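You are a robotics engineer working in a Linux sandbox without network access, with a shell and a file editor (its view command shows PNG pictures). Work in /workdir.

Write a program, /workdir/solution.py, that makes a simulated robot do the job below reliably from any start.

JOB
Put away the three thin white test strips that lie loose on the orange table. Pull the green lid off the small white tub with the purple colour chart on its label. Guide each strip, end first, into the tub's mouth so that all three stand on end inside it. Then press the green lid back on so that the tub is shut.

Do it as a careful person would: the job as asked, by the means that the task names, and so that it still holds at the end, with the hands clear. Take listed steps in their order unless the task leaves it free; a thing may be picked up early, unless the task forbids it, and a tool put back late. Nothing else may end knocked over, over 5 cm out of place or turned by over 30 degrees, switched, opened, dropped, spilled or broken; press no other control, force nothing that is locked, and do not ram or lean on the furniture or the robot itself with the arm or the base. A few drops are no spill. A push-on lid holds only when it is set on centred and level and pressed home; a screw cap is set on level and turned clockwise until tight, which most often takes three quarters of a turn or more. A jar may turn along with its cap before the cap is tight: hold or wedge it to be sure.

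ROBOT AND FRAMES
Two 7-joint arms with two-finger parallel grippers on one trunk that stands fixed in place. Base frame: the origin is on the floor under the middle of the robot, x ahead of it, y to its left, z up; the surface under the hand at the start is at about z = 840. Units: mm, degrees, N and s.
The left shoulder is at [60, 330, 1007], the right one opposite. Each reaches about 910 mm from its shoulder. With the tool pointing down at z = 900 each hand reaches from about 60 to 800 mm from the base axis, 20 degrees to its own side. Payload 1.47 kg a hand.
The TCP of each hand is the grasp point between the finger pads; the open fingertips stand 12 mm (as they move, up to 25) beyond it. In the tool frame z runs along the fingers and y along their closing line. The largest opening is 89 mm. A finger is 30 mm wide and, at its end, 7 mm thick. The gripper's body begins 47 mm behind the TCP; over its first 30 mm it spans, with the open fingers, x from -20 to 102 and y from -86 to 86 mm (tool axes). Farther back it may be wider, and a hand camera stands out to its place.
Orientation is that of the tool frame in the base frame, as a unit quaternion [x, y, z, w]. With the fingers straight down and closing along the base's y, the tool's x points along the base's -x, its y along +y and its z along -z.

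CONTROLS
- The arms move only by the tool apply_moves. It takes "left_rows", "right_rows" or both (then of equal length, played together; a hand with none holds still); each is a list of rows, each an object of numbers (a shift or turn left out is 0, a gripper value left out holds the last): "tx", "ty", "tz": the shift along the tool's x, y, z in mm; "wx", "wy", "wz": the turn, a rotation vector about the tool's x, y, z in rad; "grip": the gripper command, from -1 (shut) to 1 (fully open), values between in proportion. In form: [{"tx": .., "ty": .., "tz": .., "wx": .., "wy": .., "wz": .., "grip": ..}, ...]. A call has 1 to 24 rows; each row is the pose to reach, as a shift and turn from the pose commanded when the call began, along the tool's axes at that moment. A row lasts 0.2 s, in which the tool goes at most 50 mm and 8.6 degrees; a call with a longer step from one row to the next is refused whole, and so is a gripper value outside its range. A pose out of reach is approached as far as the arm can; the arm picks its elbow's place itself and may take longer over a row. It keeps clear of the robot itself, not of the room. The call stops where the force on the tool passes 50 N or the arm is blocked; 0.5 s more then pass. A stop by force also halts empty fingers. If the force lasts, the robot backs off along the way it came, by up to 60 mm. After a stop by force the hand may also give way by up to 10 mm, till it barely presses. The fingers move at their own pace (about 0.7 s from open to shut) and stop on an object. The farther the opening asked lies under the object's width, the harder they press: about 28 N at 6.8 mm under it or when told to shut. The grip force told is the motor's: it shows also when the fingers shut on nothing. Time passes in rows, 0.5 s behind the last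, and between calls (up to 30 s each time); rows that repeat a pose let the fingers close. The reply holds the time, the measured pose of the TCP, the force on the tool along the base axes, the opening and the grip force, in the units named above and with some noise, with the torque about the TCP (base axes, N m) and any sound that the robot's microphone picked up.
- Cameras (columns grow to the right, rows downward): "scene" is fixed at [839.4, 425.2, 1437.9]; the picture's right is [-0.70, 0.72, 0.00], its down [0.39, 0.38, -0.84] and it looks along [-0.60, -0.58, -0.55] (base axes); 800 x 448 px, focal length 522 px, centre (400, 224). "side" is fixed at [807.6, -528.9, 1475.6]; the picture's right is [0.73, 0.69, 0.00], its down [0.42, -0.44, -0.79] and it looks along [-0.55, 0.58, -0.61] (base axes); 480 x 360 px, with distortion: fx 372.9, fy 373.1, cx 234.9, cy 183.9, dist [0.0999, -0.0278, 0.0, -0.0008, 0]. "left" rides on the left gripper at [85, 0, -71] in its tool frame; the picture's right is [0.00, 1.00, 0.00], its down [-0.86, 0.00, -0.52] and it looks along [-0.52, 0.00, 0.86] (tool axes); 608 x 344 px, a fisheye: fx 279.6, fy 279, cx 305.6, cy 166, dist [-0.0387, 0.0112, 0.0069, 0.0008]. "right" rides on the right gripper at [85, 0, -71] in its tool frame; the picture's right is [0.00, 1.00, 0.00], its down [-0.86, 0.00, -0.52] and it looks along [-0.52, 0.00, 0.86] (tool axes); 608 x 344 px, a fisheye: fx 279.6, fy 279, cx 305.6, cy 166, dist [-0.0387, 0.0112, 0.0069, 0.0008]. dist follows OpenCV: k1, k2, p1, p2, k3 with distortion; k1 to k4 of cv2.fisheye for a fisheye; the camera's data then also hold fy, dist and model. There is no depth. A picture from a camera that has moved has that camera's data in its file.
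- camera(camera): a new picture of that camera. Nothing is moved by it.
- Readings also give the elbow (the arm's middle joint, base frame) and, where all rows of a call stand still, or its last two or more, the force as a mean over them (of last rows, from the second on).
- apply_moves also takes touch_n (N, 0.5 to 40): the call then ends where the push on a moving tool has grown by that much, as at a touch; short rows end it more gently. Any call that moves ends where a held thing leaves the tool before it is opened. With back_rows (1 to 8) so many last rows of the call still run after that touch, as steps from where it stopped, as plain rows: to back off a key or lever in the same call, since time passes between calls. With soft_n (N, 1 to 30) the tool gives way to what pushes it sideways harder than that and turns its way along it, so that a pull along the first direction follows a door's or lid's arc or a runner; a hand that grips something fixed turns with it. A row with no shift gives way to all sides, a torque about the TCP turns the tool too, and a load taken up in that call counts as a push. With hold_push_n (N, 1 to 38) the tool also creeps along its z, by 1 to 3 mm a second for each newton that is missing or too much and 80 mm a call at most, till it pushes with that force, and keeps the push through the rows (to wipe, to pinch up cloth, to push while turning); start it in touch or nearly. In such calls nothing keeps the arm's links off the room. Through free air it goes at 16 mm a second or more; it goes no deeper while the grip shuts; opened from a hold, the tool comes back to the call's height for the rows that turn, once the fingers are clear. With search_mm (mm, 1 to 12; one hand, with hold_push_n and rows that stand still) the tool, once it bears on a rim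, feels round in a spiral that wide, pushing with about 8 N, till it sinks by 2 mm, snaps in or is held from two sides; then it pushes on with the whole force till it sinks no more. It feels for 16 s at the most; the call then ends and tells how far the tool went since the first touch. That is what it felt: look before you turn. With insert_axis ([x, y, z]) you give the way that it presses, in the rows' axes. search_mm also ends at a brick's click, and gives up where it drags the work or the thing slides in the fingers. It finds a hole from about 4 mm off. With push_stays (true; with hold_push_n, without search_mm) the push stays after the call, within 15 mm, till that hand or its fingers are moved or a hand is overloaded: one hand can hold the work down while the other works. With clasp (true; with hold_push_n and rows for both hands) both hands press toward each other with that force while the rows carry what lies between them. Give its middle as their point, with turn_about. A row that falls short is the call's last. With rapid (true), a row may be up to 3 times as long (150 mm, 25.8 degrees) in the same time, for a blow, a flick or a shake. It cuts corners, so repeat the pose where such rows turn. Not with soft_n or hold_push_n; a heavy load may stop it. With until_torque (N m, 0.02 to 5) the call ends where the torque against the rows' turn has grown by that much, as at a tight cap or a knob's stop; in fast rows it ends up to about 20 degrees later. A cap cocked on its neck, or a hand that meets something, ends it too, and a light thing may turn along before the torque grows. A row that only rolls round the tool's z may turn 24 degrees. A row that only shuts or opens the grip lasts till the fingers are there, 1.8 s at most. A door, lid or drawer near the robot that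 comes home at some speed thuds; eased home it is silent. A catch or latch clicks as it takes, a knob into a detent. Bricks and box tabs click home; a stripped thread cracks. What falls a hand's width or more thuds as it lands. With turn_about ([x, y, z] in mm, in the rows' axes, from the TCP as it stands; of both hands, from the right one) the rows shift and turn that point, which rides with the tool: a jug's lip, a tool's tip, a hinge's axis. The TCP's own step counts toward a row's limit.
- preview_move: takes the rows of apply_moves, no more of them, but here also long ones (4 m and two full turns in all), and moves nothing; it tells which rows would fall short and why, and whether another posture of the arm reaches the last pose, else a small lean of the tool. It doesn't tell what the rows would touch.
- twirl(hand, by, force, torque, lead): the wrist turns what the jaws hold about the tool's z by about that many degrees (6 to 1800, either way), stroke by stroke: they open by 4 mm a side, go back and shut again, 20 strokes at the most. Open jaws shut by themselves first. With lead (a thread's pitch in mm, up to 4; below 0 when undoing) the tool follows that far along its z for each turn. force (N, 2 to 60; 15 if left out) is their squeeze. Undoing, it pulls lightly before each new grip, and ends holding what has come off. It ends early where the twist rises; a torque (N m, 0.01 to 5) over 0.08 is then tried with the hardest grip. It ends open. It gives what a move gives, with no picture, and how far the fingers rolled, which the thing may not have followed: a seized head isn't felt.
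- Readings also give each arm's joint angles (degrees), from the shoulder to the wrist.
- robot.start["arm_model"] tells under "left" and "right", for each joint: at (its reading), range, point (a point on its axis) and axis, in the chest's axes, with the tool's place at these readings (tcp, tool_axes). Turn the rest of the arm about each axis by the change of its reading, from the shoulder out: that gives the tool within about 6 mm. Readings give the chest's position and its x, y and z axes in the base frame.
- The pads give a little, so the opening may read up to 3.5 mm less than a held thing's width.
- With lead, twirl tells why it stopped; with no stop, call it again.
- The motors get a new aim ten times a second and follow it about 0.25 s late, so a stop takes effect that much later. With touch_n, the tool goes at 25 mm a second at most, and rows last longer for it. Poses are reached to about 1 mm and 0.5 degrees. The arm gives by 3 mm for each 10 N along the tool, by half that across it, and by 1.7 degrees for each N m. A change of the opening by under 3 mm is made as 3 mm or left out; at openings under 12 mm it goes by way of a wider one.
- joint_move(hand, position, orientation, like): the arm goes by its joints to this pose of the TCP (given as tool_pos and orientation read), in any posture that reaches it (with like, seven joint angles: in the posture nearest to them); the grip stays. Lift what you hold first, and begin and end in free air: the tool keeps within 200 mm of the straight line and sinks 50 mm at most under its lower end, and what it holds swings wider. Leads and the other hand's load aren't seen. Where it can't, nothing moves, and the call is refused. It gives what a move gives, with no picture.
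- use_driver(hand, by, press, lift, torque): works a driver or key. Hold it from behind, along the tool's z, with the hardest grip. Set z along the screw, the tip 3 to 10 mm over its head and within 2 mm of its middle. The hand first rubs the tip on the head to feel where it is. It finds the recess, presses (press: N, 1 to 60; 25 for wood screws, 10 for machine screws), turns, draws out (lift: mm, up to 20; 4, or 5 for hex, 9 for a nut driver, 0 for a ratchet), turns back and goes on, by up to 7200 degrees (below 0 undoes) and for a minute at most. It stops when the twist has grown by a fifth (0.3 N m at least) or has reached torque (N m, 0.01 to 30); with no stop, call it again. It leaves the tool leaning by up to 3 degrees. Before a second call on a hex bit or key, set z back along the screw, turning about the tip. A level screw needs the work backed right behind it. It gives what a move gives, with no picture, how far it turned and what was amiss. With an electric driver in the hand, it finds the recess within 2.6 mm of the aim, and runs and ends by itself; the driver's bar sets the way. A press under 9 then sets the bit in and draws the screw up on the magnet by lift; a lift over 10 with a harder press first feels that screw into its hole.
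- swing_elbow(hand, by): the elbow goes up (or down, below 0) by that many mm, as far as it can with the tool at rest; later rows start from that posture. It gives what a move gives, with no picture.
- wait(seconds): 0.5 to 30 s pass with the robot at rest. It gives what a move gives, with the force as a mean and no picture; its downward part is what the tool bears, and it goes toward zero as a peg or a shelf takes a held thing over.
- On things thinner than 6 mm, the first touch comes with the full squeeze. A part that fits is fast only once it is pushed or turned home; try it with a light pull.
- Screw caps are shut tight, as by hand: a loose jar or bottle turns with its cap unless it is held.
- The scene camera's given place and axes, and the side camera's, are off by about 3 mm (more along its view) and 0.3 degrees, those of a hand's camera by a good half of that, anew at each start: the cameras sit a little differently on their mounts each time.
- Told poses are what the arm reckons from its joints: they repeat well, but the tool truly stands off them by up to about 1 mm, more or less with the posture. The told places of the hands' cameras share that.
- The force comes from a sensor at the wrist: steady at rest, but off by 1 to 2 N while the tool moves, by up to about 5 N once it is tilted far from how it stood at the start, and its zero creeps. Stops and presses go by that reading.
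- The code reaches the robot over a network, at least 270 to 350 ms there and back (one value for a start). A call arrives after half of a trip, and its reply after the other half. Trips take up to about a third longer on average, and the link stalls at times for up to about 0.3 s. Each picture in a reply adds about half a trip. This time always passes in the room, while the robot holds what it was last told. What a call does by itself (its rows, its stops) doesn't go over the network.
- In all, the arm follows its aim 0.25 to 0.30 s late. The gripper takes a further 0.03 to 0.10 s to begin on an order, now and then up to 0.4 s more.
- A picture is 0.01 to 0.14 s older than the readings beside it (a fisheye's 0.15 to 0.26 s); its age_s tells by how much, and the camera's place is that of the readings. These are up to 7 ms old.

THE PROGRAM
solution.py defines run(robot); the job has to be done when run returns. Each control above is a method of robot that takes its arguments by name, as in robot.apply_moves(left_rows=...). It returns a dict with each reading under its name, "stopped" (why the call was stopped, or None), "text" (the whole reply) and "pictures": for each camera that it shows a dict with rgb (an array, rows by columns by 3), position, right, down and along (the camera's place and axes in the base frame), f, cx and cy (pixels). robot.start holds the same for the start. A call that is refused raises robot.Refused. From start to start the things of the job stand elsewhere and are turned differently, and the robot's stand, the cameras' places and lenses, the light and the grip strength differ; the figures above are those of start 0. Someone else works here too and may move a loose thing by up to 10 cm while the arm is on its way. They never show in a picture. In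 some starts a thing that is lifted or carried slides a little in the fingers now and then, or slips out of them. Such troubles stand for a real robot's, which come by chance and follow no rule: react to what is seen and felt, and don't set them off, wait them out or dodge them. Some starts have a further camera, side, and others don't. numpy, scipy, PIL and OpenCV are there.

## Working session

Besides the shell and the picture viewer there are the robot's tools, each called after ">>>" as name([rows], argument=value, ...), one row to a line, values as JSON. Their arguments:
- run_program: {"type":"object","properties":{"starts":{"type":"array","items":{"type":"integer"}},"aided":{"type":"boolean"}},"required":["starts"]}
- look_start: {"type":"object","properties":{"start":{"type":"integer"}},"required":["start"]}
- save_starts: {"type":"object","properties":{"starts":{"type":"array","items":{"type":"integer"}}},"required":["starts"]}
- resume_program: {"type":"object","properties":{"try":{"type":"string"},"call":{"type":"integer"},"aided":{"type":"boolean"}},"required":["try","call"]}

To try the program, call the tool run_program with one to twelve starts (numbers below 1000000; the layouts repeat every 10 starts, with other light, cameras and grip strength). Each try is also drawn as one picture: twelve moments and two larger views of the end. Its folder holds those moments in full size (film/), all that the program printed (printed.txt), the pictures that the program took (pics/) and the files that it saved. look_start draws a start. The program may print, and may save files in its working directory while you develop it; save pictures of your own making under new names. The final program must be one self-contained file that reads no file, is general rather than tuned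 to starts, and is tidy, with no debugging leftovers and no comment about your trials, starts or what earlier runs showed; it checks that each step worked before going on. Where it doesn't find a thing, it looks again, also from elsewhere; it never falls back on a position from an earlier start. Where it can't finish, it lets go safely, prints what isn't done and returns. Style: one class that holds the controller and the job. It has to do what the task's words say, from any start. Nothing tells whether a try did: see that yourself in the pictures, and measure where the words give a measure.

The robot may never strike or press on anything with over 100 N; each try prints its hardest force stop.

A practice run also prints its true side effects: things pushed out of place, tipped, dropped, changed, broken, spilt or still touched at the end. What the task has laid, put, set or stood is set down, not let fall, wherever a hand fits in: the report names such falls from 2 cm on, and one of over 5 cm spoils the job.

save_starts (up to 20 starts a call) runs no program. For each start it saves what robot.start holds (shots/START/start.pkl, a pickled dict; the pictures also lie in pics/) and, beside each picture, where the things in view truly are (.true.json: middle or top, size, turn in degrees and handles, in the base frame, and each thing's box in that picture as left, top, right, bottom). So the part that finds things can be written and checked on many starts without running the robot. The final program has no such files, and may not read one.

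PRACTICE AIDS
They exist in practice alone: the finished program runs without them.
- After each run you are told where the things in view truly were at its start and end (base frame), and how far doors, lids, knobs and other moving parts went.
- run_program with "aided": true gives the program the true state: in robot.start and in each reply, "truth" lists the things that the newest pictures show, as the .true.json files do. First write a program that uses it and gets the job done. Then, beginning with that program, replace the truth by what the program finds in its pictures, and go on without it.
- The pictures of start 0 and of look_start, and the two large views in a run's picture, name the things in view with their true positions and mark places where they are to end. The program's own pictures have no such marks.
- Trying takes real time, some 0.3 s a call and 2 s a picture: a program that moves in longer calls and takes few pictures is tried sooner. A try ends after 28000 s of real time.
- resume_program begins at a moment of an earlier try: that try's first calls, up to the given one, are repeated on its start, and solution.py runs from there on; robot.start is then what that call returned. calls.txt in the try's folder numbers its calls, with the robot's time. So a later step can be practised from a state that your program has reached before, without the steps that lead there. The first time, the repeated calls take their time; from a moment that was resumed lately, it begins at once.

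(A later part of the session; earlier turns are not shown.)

View /workdir/view/a.png

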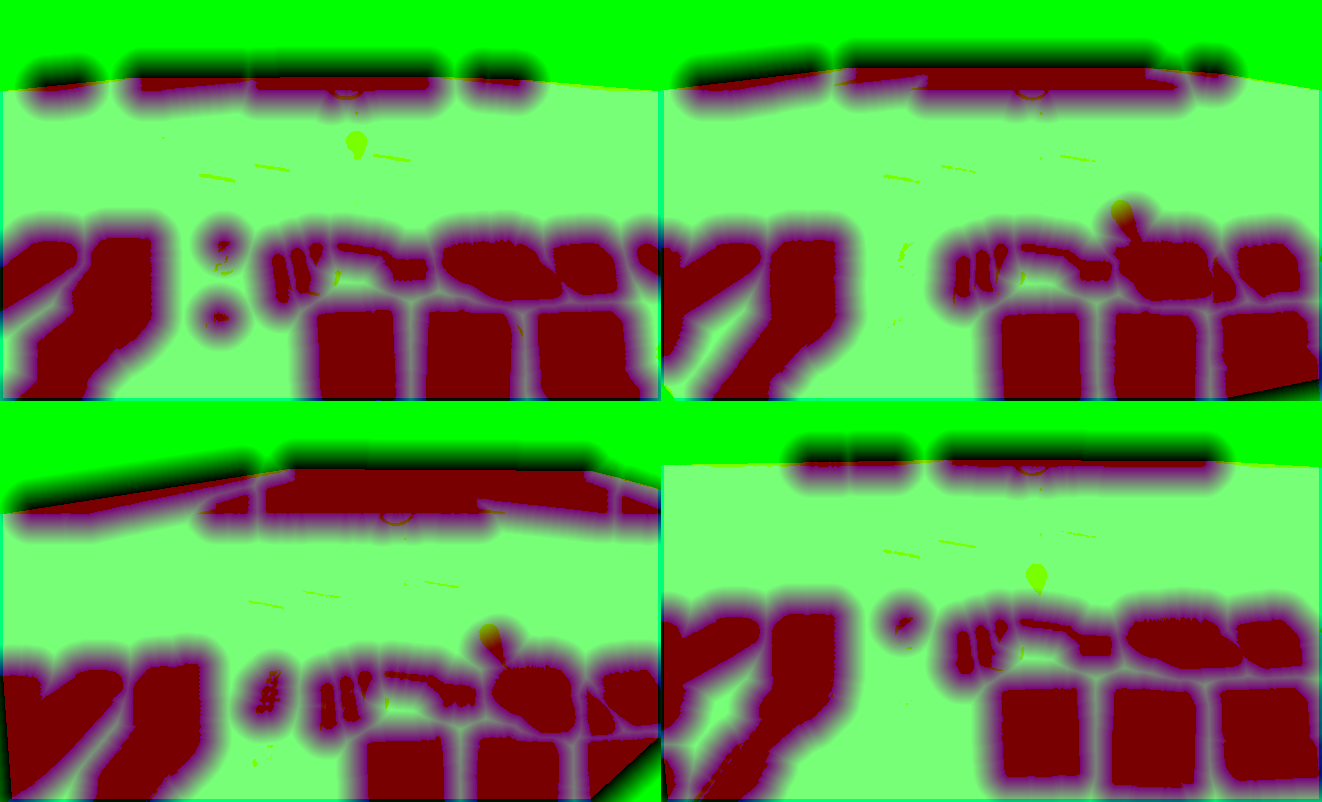

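```bash
cd /workdir && ls && cat src/00_head.py src/10_init.py src/20_geom.py && cat build.py off.py
```

```text
build.py
dev.py
exp1.py
exp2.py
exp3.py
exp4.py
exp5.py
exp6.py
exp7.py
lib.py
mont.py
off.py
pics
runs
shots
solution.py
src
start0
t.py
view
vw.py
"""Put three loose test strips into their tub and shut it again.

One hand holds the tub from the side while the other pulls the lid off and lays
it down. Each strip is pinched at one end from above, swung upright and lowered
into the tub while the other hand's camera watches. The lid is then set back on
the held tub and pressed home. Lengths are in mm, forces in N, and a pose is a
(position, rotation matrix) pair in the base frame.
"""
import itertools

import cv2
import numpy as np
from scipy import ndimage
from scipy.spatial.distance import cdist
from scipy.spatial.transform import Rotation

HANDS = ("left", "right")
OTHER = {"left": "right", "right": "left"}
SIDE = {"left": 1, "right": -1}
UP = np.array([0.0, 0.0, 1.0])

TABLE_Z = 840.0
STRIP_LENGTH, STRIP_WIDTH, STRIP_COUNT = 75.0, 5.0, 3
TUB_RADIUS, TUB_HEIGHT = 21.0, 88.0
LID_RADIUS, LID_HEIGHT = 23.7, 13.0
SHUT_HEIGHT = 91.0

FULL_OPENING = 89.0
FINGER_TIP = 25.0          # how far the shut fingers reach beyond the TCP
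FINGER_HALF = 15.0         # half the width of a finger
CAMERA_PLACE, CAMERA_TILT = np.array([85.0, 0.0, -71.0]), 31.0
BITE = 10.0                # length of strip between the pads
TRAVEL_HEIGHT = 220.0      # TCP over the table, for moves by the joints

MAP_MIDDLE, MAP_SPANS, MAP_CELL = (550.0, 0.0), (400.0, 660.0), 2.0
CLUTTER_HEIGHT = 100.0     # assumed for whatever else stands on the table


class StripJob:
    """The controller of the two arms, and the job."""

    def __init__(self, robot):
        self.robot = robot
        self.state = robot.start
        self.arms = {hand: self.read_arm_model(hand) for hand in HANDS}
        self.commanded = {hand: self.pose(hand) for hand in HANDS}
        self.camera_shift = {hand: np.zeros(3) for hand in HANDS}
        self.parked = {hand: False for hand in HANDS}
        self.way_back = {hand: [] for hand in HANDS}   # to where a load is laid down
        self.way_out = {hand: [] for hand in HANDS}    # clear of the tub's sides
        self.heard = ""

        self.table = TABLE_Z
        self.cells = self.plane_grid(MAP_MIDDLE, MAP_SPANS, MAP_CELL)
        self.bare = np.zeros(self.cells.shape[:2], bool)
        self.to_edge = self.to_clutter = np.zeros(self.bare.shape)
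        self.tub = None
        self.lid = None
        self.strips = []
        self.lid_state = "shut"                        # shut, off or resting
        self.opened = False
        self.inside = 0

    def note(self, *a):  # DEV
        with np.printoptions(precision=2, suppress=True, linewidth=200):  # DEV
            print("%.0f" % self.state["time_s"], *[round(float(x), 2) if isinstance(x, (float, np.floating)) else x for x in a], file=open("log.txt", "a"))  # DEV
    # DEV
    def dump(self, hand, reply):  # DEV
        import pickle  # DEV
        self.n_dump = getattr(self, "n_dump", -1) + 1  # DEV
        pickle.dump(dict(hand=hand, pic=reply["pictures"][hand], truth=reply.get("truth"), state={k: v for k, v in self.state.items() if k != "pictures"}, shift=dict(self.camera_shift), table=self.table, tub=self.tub, lid=self.lid), open("s%03d.pkl" % self.n_dump, "wb"))  # DEV
        seen = self.__dict__.setdefault("seen", set())  # DEV
        new = [str([o["name"][-5:], o["centre"], o["tilt"]]).replace(".0", "") for o in reply.get("truth", []) if "chlorine" in o["name"]]  # DEV
        self.note("  pic", self.n_dump, hand, *[t for t in new if t not in seen]); seen.update(new)  # DEV
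    # DEV
    # -------------------------------------------------------------- geometry

    @staticmethod
    def heading(azimuth):
        """The level unit vector at an azimuth in degrees."""
        a = np.radians(azimuth)
        return np.stack([np.cos(a), np.sin(a), 0 * a], axis=-1)

    @staticmethod
    def azimuth(vector):
        return np.degrees(np.arctan2(vector[..., 1], vector[..., 0]))

    @classmethod
    def aim(cls, azimuth, dip=90.0):
        """Fingers along an azimuth with the camera on top, then dipped."""
        d = np.radians(dip)
        z = cls.heading(azimuth) * np.cos(d) - UP * np.sin(d)
        y = cls.heading(azimuth - 90)
        return np.column_stack([np.cross(y, z), y, z])

    @staticmethod
    def lattice(spans, step):
        """All shifts within +-spans on a regular grid, as rows."""
        axes = [np.arange(-round(s / step), round(s / step) + 1) * step for s in spans]
        return np.stack(np.meshgrid(*axes), axis=-1).reshape(-1, len(spans))

    def over(self, point, height):
        """The point straight over another, at a height above the table."""
        return np.array([point[0], point[1], self.table + height])

    @staticmethod
    def gap(a, b):
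        """Level distance between points."""
        return np.linalg.norm(np.asarray(a)[..., :2] - np.asarray(b)[..., :2], axis=-1)

    @staticmethod
    def plane_grid(middle, spans, cell, z=0.0):
        """Points of a level grid; rows run along x and columns along y."""
        x, y = np.meshgrid(*(m + np.arange(-s, s + 1e-6, cell) for m, s in zip(middle, spans)),
                           indexing="ij")
        return np.stack([x, y, np.full_like(x, z)], axis=-1)

    @staticmethod
    def between(first, last, shares):
        """Poses at the given shares of the straight way between two poses."""
        turn = Rotation.from_matrix(first[1].T @ last[1]).as_rotvec()
        return [(first[0] + s * (last[0] - first[0]),
                 first[1] @ Rotation.from_rotvec(s * turn).as_matrix()) for s in shares]

    @staticmethod
    def apart(first, last):
        """Distance and angle in degrees between two poses."""
        return (np.linalg.norm(last[0] - first[0]),
                np.degrees(Rotation.from_matrix(first[1].T @ last[1]).magnitude()))

import glob,sys,re
src=''.join(open(f).read() for f in sorted(glob.glob('src/*.py')))
if len(sys.argv)>1 and sys.argv[1]=='final':
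    src=''.join(l for l in src.splitlines(True) if not l.rstrip().endswith('# DEV'))
    open('solution.py','w').write(src)
else:
    open('dev.py','w').write(src)
    open('solution.py','w').write(src+(open(sys.argv[1]).read() if len(sys.argv)>1 else ''))
import pickle,glob,json,time,types
from dev import *
from mont import mont
np.set_printoptions(precision=2,suppress=True,linewidth=170)
def note(s,*a):
    if not getattr(s,'quiet',0): print(*[round(float(x),2) if isinstance(x,(float,np.floating)) else x for x in a])
StripJob.note=note
def start(s):
    d=pickle.load(open(f'shots/{s}/start.pkl','rb')); j=StripJob(types.SimpleNamespace(start=d))
    T={}
    for f in glob.glob(f'shots/{s}/pics/*.true.json'):
        for o in json.load(open(f))['things']: T[tuple(o['centre'])]=o['name']
    j.true_strips=[np.array(c) for c,n in T.items() if n.endswith('test strip')]; j.true_tub=[np.array(c) for c,n in T.items() if n.endswith('strip tub')][0]
    return j
def snap(run,n):
    d=pickle.load(open(glob.glob(f'runs/{run:03d}_*')[0]+f'/s{n:03d}.pkl','rb')); j=start(0)
    j.state=d['state']; j.camera_shift=d['shift']; j.table=d['table']; j.tub=d['tub']; j.lid=d['lid']; j.to_edge=j.to_edge+100; j.truth=d['truth']; j.hand=d['hand']
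    return j,j.prepare(d['hand'],d['pic'])
```

```bash
cd /workdir && cat src/30_plan.py src/40_motion.py
```

```text
    # -------------------------------------------------------------- planning

    def read_arm_model(self, hand):
        start = self.robot.start
        model, chest = start["arm_model"][hand], np.array(start["chest axes"])
        axes = np.array(model["axis"]) @ chest
        limits = np.array(model["range"], float) + [5, -5]
        limits[3] = 30, 170      # the elbow neither stretched nor folded right up
        return dict(at=np.radians(model["at"]), limits=np.radians(limits), tool=self.pose(hand),
                    points=np.array(model["point"]) @ chest + start["chest position"],
                    axes=axes / np.linalg.norm(axes, axis=1, keepdims=True))

    def forward(self, hand, joints):
        """Tool positions and rotations, joint points and axes for rows of angles."""
        arm = self.arms[hand]
        turn, shift, points, axes = np.tile(np.eye(3), (len(joints), 1, 1)), 0.0, [], []
        for point, axis, angle in zip(arm["points"], arm["axes"], (joints - arm["at"]).T):
            points.append(turn @ point + shift)
            axes.append(turn @ axis)
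            turn = turn @ Rotation.from_rotvec(angle[:, None] * axis).as_matrix()
            shift = points[-1] - turn @ point
        return (turn @ arm["tool"][0] + shift, turn @ arm["tool"][1],
                np.stack(points, axis=1), np.stack(axes, axis=1))

    def inverse(self, hand, positions, rotations, joints, steps, free=1.0):
        """Damped least-squares steps towards poses: the angles, and which got there."""
        for _ in range(steps):
            tool, turn, points, axes = self.forward(hand, joints)
            twist = Rotation.from_matrix(rotations @ turn.transpose(0, 2, 1)).as_rotvec()
            error = np.hstack([(positions - tool) / 300, twist])
            levers = np.cross(axes, tool[:, None] - points) / 300
            jacobian = np.concatenate([levers, axes], axis=2).transpose(0, 2, 1) * free
            across = jacobian.transpose(0, 2, 1)
            change = across @ np.linalg.solve(jacobian @ across + 1e-3 * np.eye(6), error[..., None])
            change = change[..., 0] / np.maximum(1, np.abs(change).max(axis=1) / 0.4)
            joints = np.clip(joints + change, *self.arms[hand]["limits"].T)
        return joints, np.linalg.norm(error, axis=1) < 0.004

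    def balls(self, hand, joints):
        """Centres and radii of balls that enclose the hand (the first four) and the arm."""
        tool, turn, points, _ = self.forward(hand, joints)
        on_hand = np.array([[0, 0, 0], [0, 0, -65], [0, 0, -125], [94, 0, -80], [0, 0, -190],
                            [0, 0, -250]])
        centres = [tool + turn @ offset for offset in on_hand]
        for first, last in ((4, 3), (3, 1)):
            centres += list(np.linspace(points[:, first], points[:, last], 5, endpoint=False))
        return np.stack(centres, axis=1), np.array([45, 70, 60, 30, 45, 50] + [60] * 10)

    @staticmethod
    def hand_points(opening):
        """Points on the hand, in the tool frame."""
        boxes = [(-15, 15, opening / 2 + 12, -15, 22), (-14, 14, 52 + 0.39 * opening, -85, -30),
                 (-26, 34, 52, -155, -43), (-57, -30, 18, -117, -80), (74, 114, 14, -98, -64)]
        points = []
        for x0, x1, half, z0, z1 in boxes:
            points += itertools.product((x0, x1), np.linspace(-half, half, int(half / 9) + 2),
                                        np.linspace(z0, z1, int((z1 - z0) / 25) + 2))
        return np.array(points)

    def map_value(self, chart, points):
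        index = np.rint((points[..., :2] - self.cells[0, 0, :2]) / MAP_CELL).astype(int)
        index = np.clip(index, 0, np.array(chart.shape) - 1)
        return chart[index[..., 0], index[..., 1]]

    def obstacles(self, target=None):
        """Upright cylinders (place, radius, height) of the job's things, but for one."""
        things = [(self.tub, [(self.tub, LID_RADIUS, SHUT_HEIGHT)])]
        if self.lid_state == "off":
            things.append((self.lid, [(self.lid, LID_RADIUS, LID_HEIGHT)]))
        for strip in self.strips:
            along = self.heading(strip["azimuth"])
            things.append((strip["centre"], [(strip["centre"] + s * along, 6, STRIP_WIDTH)
                                             for s in (-32, -16, 0, 16, 32)]))
        return [part for place, parts in things for part in parts
                if place is not None and (target is None or self.gap(place, target) > 1)]

    def crowding(self, poses, opening, target=None):
        """Cost of the hand's nearness to things along a way; infinite if it touches."""
        poses = poses[:1] + [pose for first, last in zip(poses, poses[1:])
                             for pose in self.between(first, last, (0.25, 0.5, 0.75, 1))]
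        shape = self.hand_points(opening)
        points = np.concatenate([position + shape @ rotation.T for position, rotation in poses])
        height = points[:, 2] - self.table
        room = min([np.maximum(self.gap(points, place) - radius, height - top).min()
                    for place, radius, top in self.obstacles(target)], default=100.0)
        if room < 2:
            return np.inf
        clutter = np.maximum(self.map_value(self.to_clutter, points), height - CLUTTER_HEIGHT)
        return max(0, 1 - room / 20) * 3 + max(0, 1 - clutter.min() / 35) ** 2 * 8

    def entry(self, hand, pose):
        """The pose in free air, well within reach, from which a low pose is approached."""
        shoulder = self.arms[hand]["points"][0]
        share = min(1.0, (780 + 200 * pose[1][2, 2]) / self.gap(pose[0], shoulder))
        height = max(TRAVEL_HEIGHT, pose[0][2] - self.table)
        return self.over(shoulder + share * (pose[0] - shoulder), height), pose[1]

    def plan(self, hand, options, from_here=False):
        """Rank options by how well the arm can follow them, leaving out those it can't.

        An option is a dict with a "way" (equally many poses in each) and a "cost".
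        It comes back with the hand, the joint angles along it and the full cost.
        """
        options = [option for option in options if np.isfinite(option["cost"])]
        if not options:
            return []
        arm = self.arms[hand]
        ways = [o["way"][:1] + [pose for first, last in zip(o["way"], o["way"][1:])
                                for pose in self.between(first, last, (1 / 3, 2 / 3, 1))]
                for o in options]
        seeds = [self.joints(hand)] if from_here else [
            [0, 0.2, 0, 1.9, twist, bend, roll] for roll in (-2, 0, 2)
            for twist, bend in ((0, 1), (0, -0.7), (2, 1), (-2, 1))]
        index = np.repeat(np.arange(len(options)), len(seeds))
        positions = np.array([[p for p, _ in way] for way in ways])[index]
        rotations = np.array([[r for _, r in way] for way in ways])[index]
        joints = np.tile(np.array(seeds, float), (len(options), 1))
        if not from_here:
            bearing = self.azimuth(positions[:, 0] - arm["points"][0])
            joints[:, 0] = np.radians(bearing) * arm["axes"][0, 2]
            joints, _ = self.inverse(hand, positions[:, 0], rotations[:, 0], joints, 30,
                                     free=np.arange(7) != 2)
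        track, lowest, good = [], np.full(len(index), np.inf), np.ones(len(index), bool)
        for k in range(positions.shape[1]):
            joints, reached = self.inverse(hand, positions[:, k], rotations[:, k], joints, 5)
            centres, radii = self.balls(hand, joints)
            lowest = np.minimum(lowest, (centres[..., 2] - radii)[:, 5:].min(axis=1) - self.table)
            good &= reached
            track.append(joints)
        track = np.stack(track, axis=1)
        margin = np.minimum(track - arm["limits"][:, 0], arm["limits"][:, 1] - track).min(axis=1)
        swing = np.abs(np.diff(track, axis=1)).max(axis=2)
        good &= (lowest > 10) & (swing.max(axis=1) < 0.7) & (margin.min(axis=1) > 0.01)
        strain = (4 * (np.maximum(0, 1 - margin / 0.45) ** 2).sum(axis=1) + 0.4 * swing.sum(axis=1)
                  + 3 * np.maximum(0, 1 - lowest / CLUTTER_HEIGHT) ** 2)
        plans = {}
        for k in sorted(np.flatnonzero(good), key=lambda k: strain[k]):
            option = options[index[k]]
            plans.setdefault(index[k], dict(option, hand=hand, track=track[k],
                                            cost=option["cost"] + strain[k]))
        return sorted(plans.values(), key=lambda plan: plan["cost"])

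    def arm_gap(self, first, second, hands_meet=False):
        """The least room between the two arms anywhere on their planned ways."""
        (a, radii), (b, _) = (self.balls(p["hand"], p["track"]) for p in (first, second))
        distance = cdist(a.reshape(-1, 3), b.reshape(-1, 3))
        distance = distance.reshape(len(a), len(radii), len(b), len(radii)).min(axis=(0, 2))
        room = distance - radii[:, None] - radii
        if hands_meet:
            room[:4, :4] = np.inf
        return room.min()

    # ---------------------------------------------------------------- motion

    def pose(self, hand):
        return (np.array(self.state[hand + "_tool_pos"], float),
                Rotation.from_quat(self.state[hand + "_orientation"]).as_matrix())

    def joints(self, hand):
        return np.radians(self.state[hand + "_joint angles"])

    def opening(self, hand):
        return self.state[hand + "_opening"]

    def play(self, hand, poses, opening=None, **options):
        """Send poses as rows and keep track of the commanded pose; returns any stop."""
        for first in range(0, len(poses), 24):
            part, (origin, axes) = poses[first:first + 24], self.commanded[hand]
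            rows = []
            for position, rotation in part:
                values = np.r_[axes.T @ (position - origin),
                               Rotation.from_matrix(axes.T @ rotation).as_rotvec()]
                rows.append(dict(zip(("tx", "ty", "tz", "wx", "wy", "wz"), values.tolist())))
                if opening is not None:
                    rows[-1]["grip"] = float(2 * opening / FULL_OPENING - 1)
            self.state = self.robot.apply_moves(**{hand + "_rows": rows}, **options)
            self.heard += " " + str(self.state.get("heard", ""))
            self.parked[hand] = False
            extra = {k: v for k, v in self.state.items() if not k.startswith(("left_", "right_", "chest", "text", "truth", "pic", "time", "left joints", "right joints", "stopped in")) and v and "as much as was asked" not in str(v)}  # DEV
            if extra: self.note("   reply", hand, str(extra)[:330], self.pose(hand)[0], self.state[hand + "_ft_force"])  # DEV
            stop, reached = self.state["stopped"], self.pose(hand)
            fell_short = any("short" in key for key in self.state)
            if stop and "row's line" in stop:
                line = part[-1][0] - origin
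                share = (reached[0] - origin) @ line / max(line @ line, 1e-6)
                self.commanded[hand] = self.between((origin, axes), part[-1], [share])[0]
            else:
                self.commanded[hand] = reached if stop or fell_short else part[-1]
            if stop:
                return stop
            distance, angle = self.apart(reached, part[-1])
            if fell_short and (distance > 3 or angle > 2):
                return "the arm fell short"
        return None

    def follow(self, hand, way, speed=200.0, opening=None, touch=None):
        """Go through poses in straight lines; True if a touch that was asked for ended it."""
        poses = [self.commanded[hand]]
        for pose in way:
            distance, angle = self.apart(poses[-1], pose)
            count = int(max(distance / (0.2 * speed), angle / 7.5)) + 1
            poses += self.between(poses[-1], pose, np.arange(1, count + 1) / count)
        stop = self.play(hand, poses[1:], opening, **({"touch_n": touch} if touch else {}))
        if stop and not (touch and "as was asked" in stop):
            raise RuntimeError(f"the {hand} hand did not get there ({stop})")
        return bool(stop)

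    def move(self, hand, position, **options):
        return self.follow(hand, [(position, self.commanded[hand][1])], **options)

    def shift(self, hand, offset, **options):
        return self.move(hand, self.commanded[hand][0] + offset, **options)

    def grip(self, hand, opening):
        self.play(hand, [self.commanded[hand]] * 2, opening)
        return self.opening(hand)

    def rise(self, hand):
        """Leave the table upwards, into free air."""
        position, rotation = self.commanded[hand]
        if position[2] < self.table + TRAVEL_HEIGHT - 10:
            clear = self.over(position, max(130.0, position[2] - self.table)), rotation
            self.follow(hand, [clear, self.entry(hand, clear)])

    def swing(self, hand, pose, joints):
        """Go by the joints through free air; False if the robot finds no way."""
        try:
            self.state = self.robot.joint_move(
                hand=hand, position=pose[0].tolist(), like=np.degrees(joints).tolist(),
                orientation=Rotation.from_matrix(pose[1]).as_quat().tolist())
        except self.robot.Refused:
            self.note("swing refused", hand, pose[0], np.degrees(joints), np.degrees(self.joints(hand)))  # DEV
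            return False
        distance, angle = self.apart(self.pose(hand), pose)
        arrived = not self.state["stopped"] and distance < 3 and angle < 2
        if not arrived or np.abs(joints - self.joints(hand)).max() > 0.5: self.note("swing odd", hand, self.state["stopped"], distance, angle, np.degrees(joints), np.degrees(self.joints(hand)))  # DEV
        self.commanded[hand] = pose if arrived else self.pose(hand)
        self.parked[hand] = False
        return arrived

    def begin(self, plans, purpose):
        """Bring the hand to the first pose of the best plan that it can get to."""
        for plan in plans[:6]:
            self.rise(plan["hand"])
            if self.swing(plan["hand"], plan["way"][0], plan["track"][0]):
                self.note("begin", purpose, plan["hand"], plan["cost"], {k: round(float(v)) for k, v in plan.items() if k in ("azimuth", "pinch", "bearing", "elevation")}, np.degrees(plan["track"][-1]).round())  # DEV
                return plan
        raise RuntimeError("found no way to " + purpose)

    def park(self, hand):
        """Take a hand, open, up to its own side, from where it overlooks the table."""
        if not self.parked[hand]:
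            place = self.arms[hand]["points"][0] + [280, 40 * SIDE[hand], 0]
            home = self.over(place, 370), self.aim(135 * SIDE[hand])
            self.begin(self.plan(hand, [dict(way=[home, home], cost=0)]), "park")
            if self.opening(hand) < FULL_OPENING - 2:
                self.grip(hand, FULL_OPENING)
            self.parked[hand] = True

    def view_plans(self, hand, target, distance, sights):
        """Plans that point a hand's camera at a target; a sight is (bearing, elevation, cost)."""
        options = []
        for bearing, elevation, cost in sights:
            e = np.radians(elevation)
            camera = target + distance * (np.cos(e) * self.heading(bearing) + np.sin(e) * UP)
            for rotation in (self.aim(bearing + 180, elevation - CAMERA_TILT + 6),
                             self.aim(bearing, 186 - elevation - CAMERA_TILT)):
                pose = camera - rotation @ CAMERA_PLACE, rotation
                options.append(dict(way=[self.entry(hand, pose), pose],
                                    bearing=bearing, elevation=elevation,  # DEV
                                    cost=cost + self.crowding([pose], FULL_OPENING)))
        return self.plan(hand, options)

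    def view(self, plans):
        """Take a picture from the best of these viewing plans."""
        plan = self.begin(plans, "get a view")
        self.follow(plan["hand"], plan["way"][1:], opening=FULL_OPENING)
        return self.look(plan["hand"])
```

```bash
cd /workdir && cat src/50_vision.py src/60_find.py
```

```text
    # -------------------------------------------------------------- pictures

    def prepare(self, hand, picture):
        """Correct a picture's camera place and add its colour maps."""
        rgb = picture["rgb"].astype(np.float32)
        r, g, b = cv2.split(rgb)
        orange = (r > 1.45 * g) & (r > 1.6 * b) & (r > 60) & (g - b < 0.4 * (r - b))
        wood = np.median(rgb[orange], axis=0) if orange.any() else np.array([2.0, 1.0, 1.0])
        grey_share = (wood[1] + wood[2]) / (2 * wood[0])
        pale = ((g + b) / 2 - grey_share * r) / ((1 - grey_share) * wood[0])
        return dict(
            picture,
            position=picture["position"] + self.pose(hand)[1] @ self.camera_shift[hand],
            orange=orange.astype(np.float32),
            pale=pale.astype(np.float32),
            solid=np.clip(2 * pale, 0, 1).astype(np.float32),
            green=np.clip((g - np.maximum(r, b)) / (g + 25) / 0.18, 0, 1),
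            bright=(rgb.max(axis=2) / wood[0]).astype(np.float32))

    def look(self, hand):
        reply = self.robot.camera(camera=hand)
        self.dump(hand, reply)  # DEV
        return self.prepare(hand, reply["pictures"][hand])

    @staticmethod
    def project(picture, points):
        """Pixels of base-frame points in a hand camera's fisheye picture."""
        offset = points - picture["position"]
        x, y, z = (offset @ picture[axis] for axis in ("right", "down", "along"))
        radius = np.hypot(x, y) + 1e-9
        angle = np.arctan2(radius, z)
        scale = angle * np.polyval([*picture["dist"][::-1], 1], angle ** 2) / radius
        return np.stack([picture["cx"] + picture["f"] * x * scale,
                         picture["cy"] + picture["fy"] * y * scale], axis=-1) - 0.5

    @staticmethod
    def pixel_values(image, pixels):
        return ndimage.map_coordinates(image, [pixels[..., 1], pixels[..., 0]], order=1)

    def sample(self, picture, layer, points):
        return self.pixel_values(picture[layer], self.project(picture, points))

    def best_shift(self, score, spans, steps):
        """Coarse-to-fine search of the shift that scores highest."""
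        best, spans = np.zeros(len(spans)), np.array(spans, float)
        for step in steps:
            shifts = best + self.lattice(spans, step)
            scores = score(shifts, step)
            best, spans = shifts[np.argmax(scores)], np.minimum(spans, 2 * step)
        return best, float(scores.max())

    def calibrate(self, hand, pictures):
        """Find a hand camera's true place from the outline of its open fingers.

        The last picture is the present one. The others show the same fingers
        against other ground, so that nothing dark is left behind them.
        """
        edges = [((15, 50.9, 4), (15, 50.9, 8), (0, 1, 0)),
                 ((14.3, 46.5, 12.1), (14.3, 49.5, 12.1), (1, 0, 1)),
                 ((-10, 45.7, 12.9), (10, 45.7, 12.9), (0, -1, 0)),
                 ((-15, 44.4, -18), (-15, 44.4, 6), (0, -1, 0))]
        position, rotation = self.pose(hand)
        picture = pictures[-1]
        light = np.minimum(np.max([p["bright"] for p in pictures], axis=0), 0.9)
        points, normals = [], []
        for (first, last, out), side in itertools.product(edges, (1, -1)):
            to_base = rotation * [1, side, 1]
            edge = position + np.linspace(first, last, 7) @ to_base.T
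            a, b, c = self.project(picture, np.array([edge[0], edge[-1], edge[0] + to_base @ out]))
            normal = np.array([a[1] - b[1], b[0] - a[0]]) / np.linalg.norm(b - a)
            points += list(edge)
            normals += [normal * np.sign(normal @ (c - a))] * len(edge)
        points, normals = np.array(points), np.array(normals)

        def contrast(shifts, step):
            pixels = self.project(picture, points + (shifts @ rotation.T)[:, None])
            reach = normals * max(1.0, 2 * step)
            return (self.pixel_values(light, pixels + reach)
                    - self.pixel_values(light, pixels - reach)).mean(axis=1)

        shift, quality = self.best_shift(contrast, (7, 7, 7), (1, 0.3, 0.1))
        if quality > 0.15:
            self.camera_shift[hand] = self.camera_shift[hand] - shift
        self.note("camera", hand, self.camera_shift[hand], quality)  # DEV

    # --------------------------------------------------------------- finding

    def chart_table(self, pictures):
        """Update the maps of the distance to the table's edge and to other things."""
        for picture in pictures:
            points = self.cells + self.table * UP
            self.bare |= ((self.sample(picture, "orange", points) > 0.5)
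                          & (self.sample(picture, "pale", points) < 0.2))
        free = ndimage.binary_closing(self.bare, iterations=3)
        labels, count = ndimage.label(free)
        if count == 0:
            raise RuntimeError("the table is not in sight")
        top = labels == 1 + np.argmax(np.bincount(labels.ravel())[1:])
        hull = cv2.convexHull(cv2.findNonZero(top.astype(np.uint8)))
        top = cv2.fillConvexPoly(np.zeros(top.shape, np.uint8), hull, 1) > 0
        if self.tub is not None:
            free |= self.gap(self.cells, self.tub) < 36
        clutter = ndimage.binary_opening(top & ~free, iterations=2)
        self.to_edge = ndimage.distance_transform_edt(top) * MAP_CELL
        self.to_clutter = ndimage.distance_transform_edt(~clutter) * MAP_CELL

    def fit_cylinder(self, pictures, layer, top, radius, height, spans, steps):
        """Match an upright cylinder's outline: the middle of its top, and the contrast."""
        drop = np.r_[np.zeros(24), np.tile(np.linspace(0, height, int(height / 7)), 2),
                     np.full(12, height)]
        far, near = np.linspace(-1, 1, 24), np.linspace(-1, 1, 12)
        sides = np.repeat([-1, 1], int(height / 7))

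        def contrast(shifts, step):
            total, reach = 0.0, max(1.3, step)
            for picture in pictures:
                centres = (top + shifts)[:, None]
                distance = np.maximum(self.gap(centres, picture["position"]), radius)
                limb = 90 + np.degrees(np.arcsin(radius / distance))
                turn = np.hstack([far * limb, sides * limb, 180 + near * (180 - limb)])
                out = self.heading(self.azimuth(centres - picture["position"]) + turn)
                edge = centres + radius * out - drop[:, None] * UP
                total = total + (self.sample(picture, layer, edge - reach * out)
                                 - self.sample(picture, layer, edge + reach * out)).mean(axis=1)
            return total / len(pictures)

        shift, _ = self.best_shift(contrast, spans, steps)
        return top + shift, float(contrast(shift[None], 3.5)[0])

    def find_lid(self, pictures, height, near=None):
        """The middle of the green lid's top, if it shows at that height over the table."""
        middle, spans = (MAP_MIDDLE, MAP_SPANS) if near is None else (near[:2], (160, 160))
        points = self.plane_grid(middle, spans, MAP_CELL, self.table + height)
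        radius = self.gap(self.plane_grid((0, 0), (36, 36), MAP_CELL), (0, 0))
        disc, ring = radius < LID_RADIUS - 2, (radius > LID_RADIUS + 5) & (radius < 36)
        found = []
        for picture in pictures:
            match = cv2.filter2D(self.sample(picture, "green", points), -1,
                                 disc / disc.sum() - ring / ring.sum())
            match[self.map_value(self.to_edge, points) == 0] = 0
            if match.max() > 0.55:
                found.append(self.fit_cylinder(
                    [picture], "green", points.reshape(-1, 3)[np.argmax(match)],
                    LID_RADIUS, LID_HEIGHT, (8, 8, 0), (2, 0.5, 0.15)))
            self.note("   lid?", height, match.max(), *(found[-1] if match.max() > 0.55 else ()))  # DEV
        place, quality = max(found, key=lambda f: f[1], default=(None, 0))
        return place if quality > 0.6 else None

    def find_mouth(self, pictures):
        """The middle of the open tub's mouth: where it was, or else round about."""
        for span, steps in ((12, (2, 0.5, 0.15)), (150, (4, 1, 0.25))):
            place, quality = max(
                (self.fit_cylinder([picture], "solid", self.over(self.tub, TUB_HEIGHT), TUB_RADIUS,
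                                   TUB_HEIGHT, (span, span, 0), steps) for picture in pictures),
                key=lambda f: f[1])
            self.note("   mouth?", span, place, quality)  # DEV
            if quality > 0.55:
                return place
        return None

    def find_tub(self, pictures):
        if self.lid_state == "off":
            return self.find_mouth(pictures)
        return self.find_lid(pictures, SHUT_HEIGHT, self.tub)

    def trace_strip(self, picture, centre, azimuth):
        """Measure a pale line on the table; None unless it has a strip's size and lies free."""
        along, across = np.arange(-70, 70.1, 0.5), np.arange(-12, 12.1, 0.25)
        core, body = np.abs(across) < 6, np.abs(along) < 31
        for _ in range(3):
            u, v = self.heading(azimuth), self.heading(azimuth + 90)
            points = centre + along[:, None, None] * u + across[:, None] * v
            patch = ndimage.gaussian_filter(self.sample(picture, "pale", points), (2, 1))
            patch = (patch - np.median(patch[:, ~core], axis=1, keepdims=True))[:, core]
            profile = patch.max(axis=1)
            level = np.median(profile[body])
            if level < 0.08:
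                return None
            gain = np.cumsum(np.minimum(profile / level, 1) - 0.55)
            last = np.argmax(gain - np.minimum.accumulate(gain))
            first = np.argmin(gain[:last + 1])
            if last - first < 60:
                return None
            weight = np.maximum(patch[first:last] - 0.4 * level, 0) + 1e-9
            slope, offset = np.polyfit(along[first:last], weight @ across[core] / weight.sum(axis=1),
                                       1, w=np.sqrt(weight.sum(axis=1)))
            middle = (along[first] + along[last]) / 2
            centre = centre + middle * u + (offset + slope * middle) * v
            azimuth += np.degrees(np.arctan(slope))
        orange = self.sample(picture, "orange", points[body])
        beside = min(orange[:, across < -8].mean(), orange[:, across > 8].mean())
        length = along[last] - along[first]
        section = patch[body].mean(axis=0)
        width = 0.25 * np.sum(section > section.max() / 2)
        light = self.sample(picture, "bright", points[body][:, np.abs(across) < 0.6]).mean()
        if abs(length - STRIP_LENGTH - 4) > 12 or beside < 0.6 or width > 9 or light < 0.55:
            if getattr(self, "verbose", 0): self.note("   no strip", centre, azimuth, level, length, width, beside, light)  # DEV
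            return None
        return dict(centre=centre, azimuth=azimuth, width=width, level=level, length=length,
                    light=light, beside=beside,  # DEV
                    )

    def find_strips(self, pictures, near=None):
        """The strips that lie on the table, clearest first."""
        middle, spans, cell = ((MAP_MIDDLE, MAP_SPANS, 1.5) if near is None
                               else (near[:2], (150, 150), 0.6))
        points = self.plane_grid(middle, spans, cell, self.table + STRIP_WIDTH / 2)
        size, half = int(15 / cell) | 1, int(11 / cell)
        on_table = self.map_value(self.to_edge, points) > 0
        found = []
        for picture in pictures:
            pale = cv2.GaussianBlur(self.sample(picture, "pale", points), (0, 0), 1.2 / cell)
            ridge = cv2.morphologyEx(pale, cv2.MORPH_TOPHAT, np.ones((size, size), np.uint8))
            best, direction = np.zeros_like(ridge), np.zeros_like(ridge)
            for azimuth in range(0, 180, 4):
                u = self.heading(azimuth)[:2]
                kernel = np.zeros((2 * half + 1, 2 * half + 1), np.float32)
                taps = np.rint(half + np.arange(-half, half + 1)[:, None] * u).astype(int)
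                kernel[taps[:, 0], taps[:, 1]] = 1
                third = cv2.filter2D(ridge, -1, kernel / kernel.sum())
                jump = np.rint(24 / cell * u).astype(int)
                line = np.minimum(third, np.minimum(np.roll(third, jump, (0, 1)),
                                                    np.roll(third, -jump, (0, 1))))
                direction[line > best] = azimuth
                best = np.maximum(best, line)
            best *= on_table
            for _ in range(12):
                peak = np.unravel_index(np.argmax(best), best.shape)
                if best[peak] < 0.08:
                    break
                found.append(self.trace_strip(picture, points[peak], float(direction[peak])))
                cv2.circle(best, (int(peak[1]), int(peak[0])), int(20 / cell), 0, -1)
        strips = []
        for strip in sorted(filter(None, found), key=lambda s: -s["level"]):
            if all(self.gap(strip["centre"], known["centre"]) > 14 for known in strips):
                strips.append(strip)
        for s in strips: self.note("   strip", s["centre"], *[s[k] for k in ("azimuth", "level", "length", "width", "light", "beside")])  # DEV
        return strips

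    def find_held_strip(self, picture, hand):
        """The free end of the strip in a hand, in its tool frame, and its slant in degrees."""
        position, rotation = self.pose(hand)

        def ridge(slant, root, lengths):
            a = np.radians(slant)
            out = np.stack([-np.cos(a), 0 * a, -np.sin(a)], axis=-1)
            side = np.stack([-np.sin(a), 0 * a, np.cos(a)], axis=-1)
            points = ([-FINGER_HALF, 0, FINGER_TIP - 2.5] + np.multiply.outer(root, UP)
                      + lengths[:, None] * out)
            values = [self.sample(picture, "pale", position + (points + s * side) @ rotation.T)
                      for s in (-5, -1.3, 1.3, 5)]
            return points, np.minimum(values[1] - values[0], values[2] - values[3])

        (slant, root), level = self.best_shift(
            lambda s, _: ridge(s[:, :1], s[:, 1:], np.arange(18, 52, 1.5))[1].mean(axis=1),
            (70, 12), (1.5, 0.4))
        lengths = np.arange(18, 90, 0.5)
        points, profile = ridge(np.array(slant), np.array(root), lengths)
        end = np.argmax(np.cumsum(np.clip(profile, 0, level) - 0.4 * level))
        self.note("   held?", slant, root, level, lengths[end], points[end])  # DEV
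        if level < 0.12 or not 45 < lengths[end] < STRIP_LENGTH + 3:
            return None
        return points[end], slant
```

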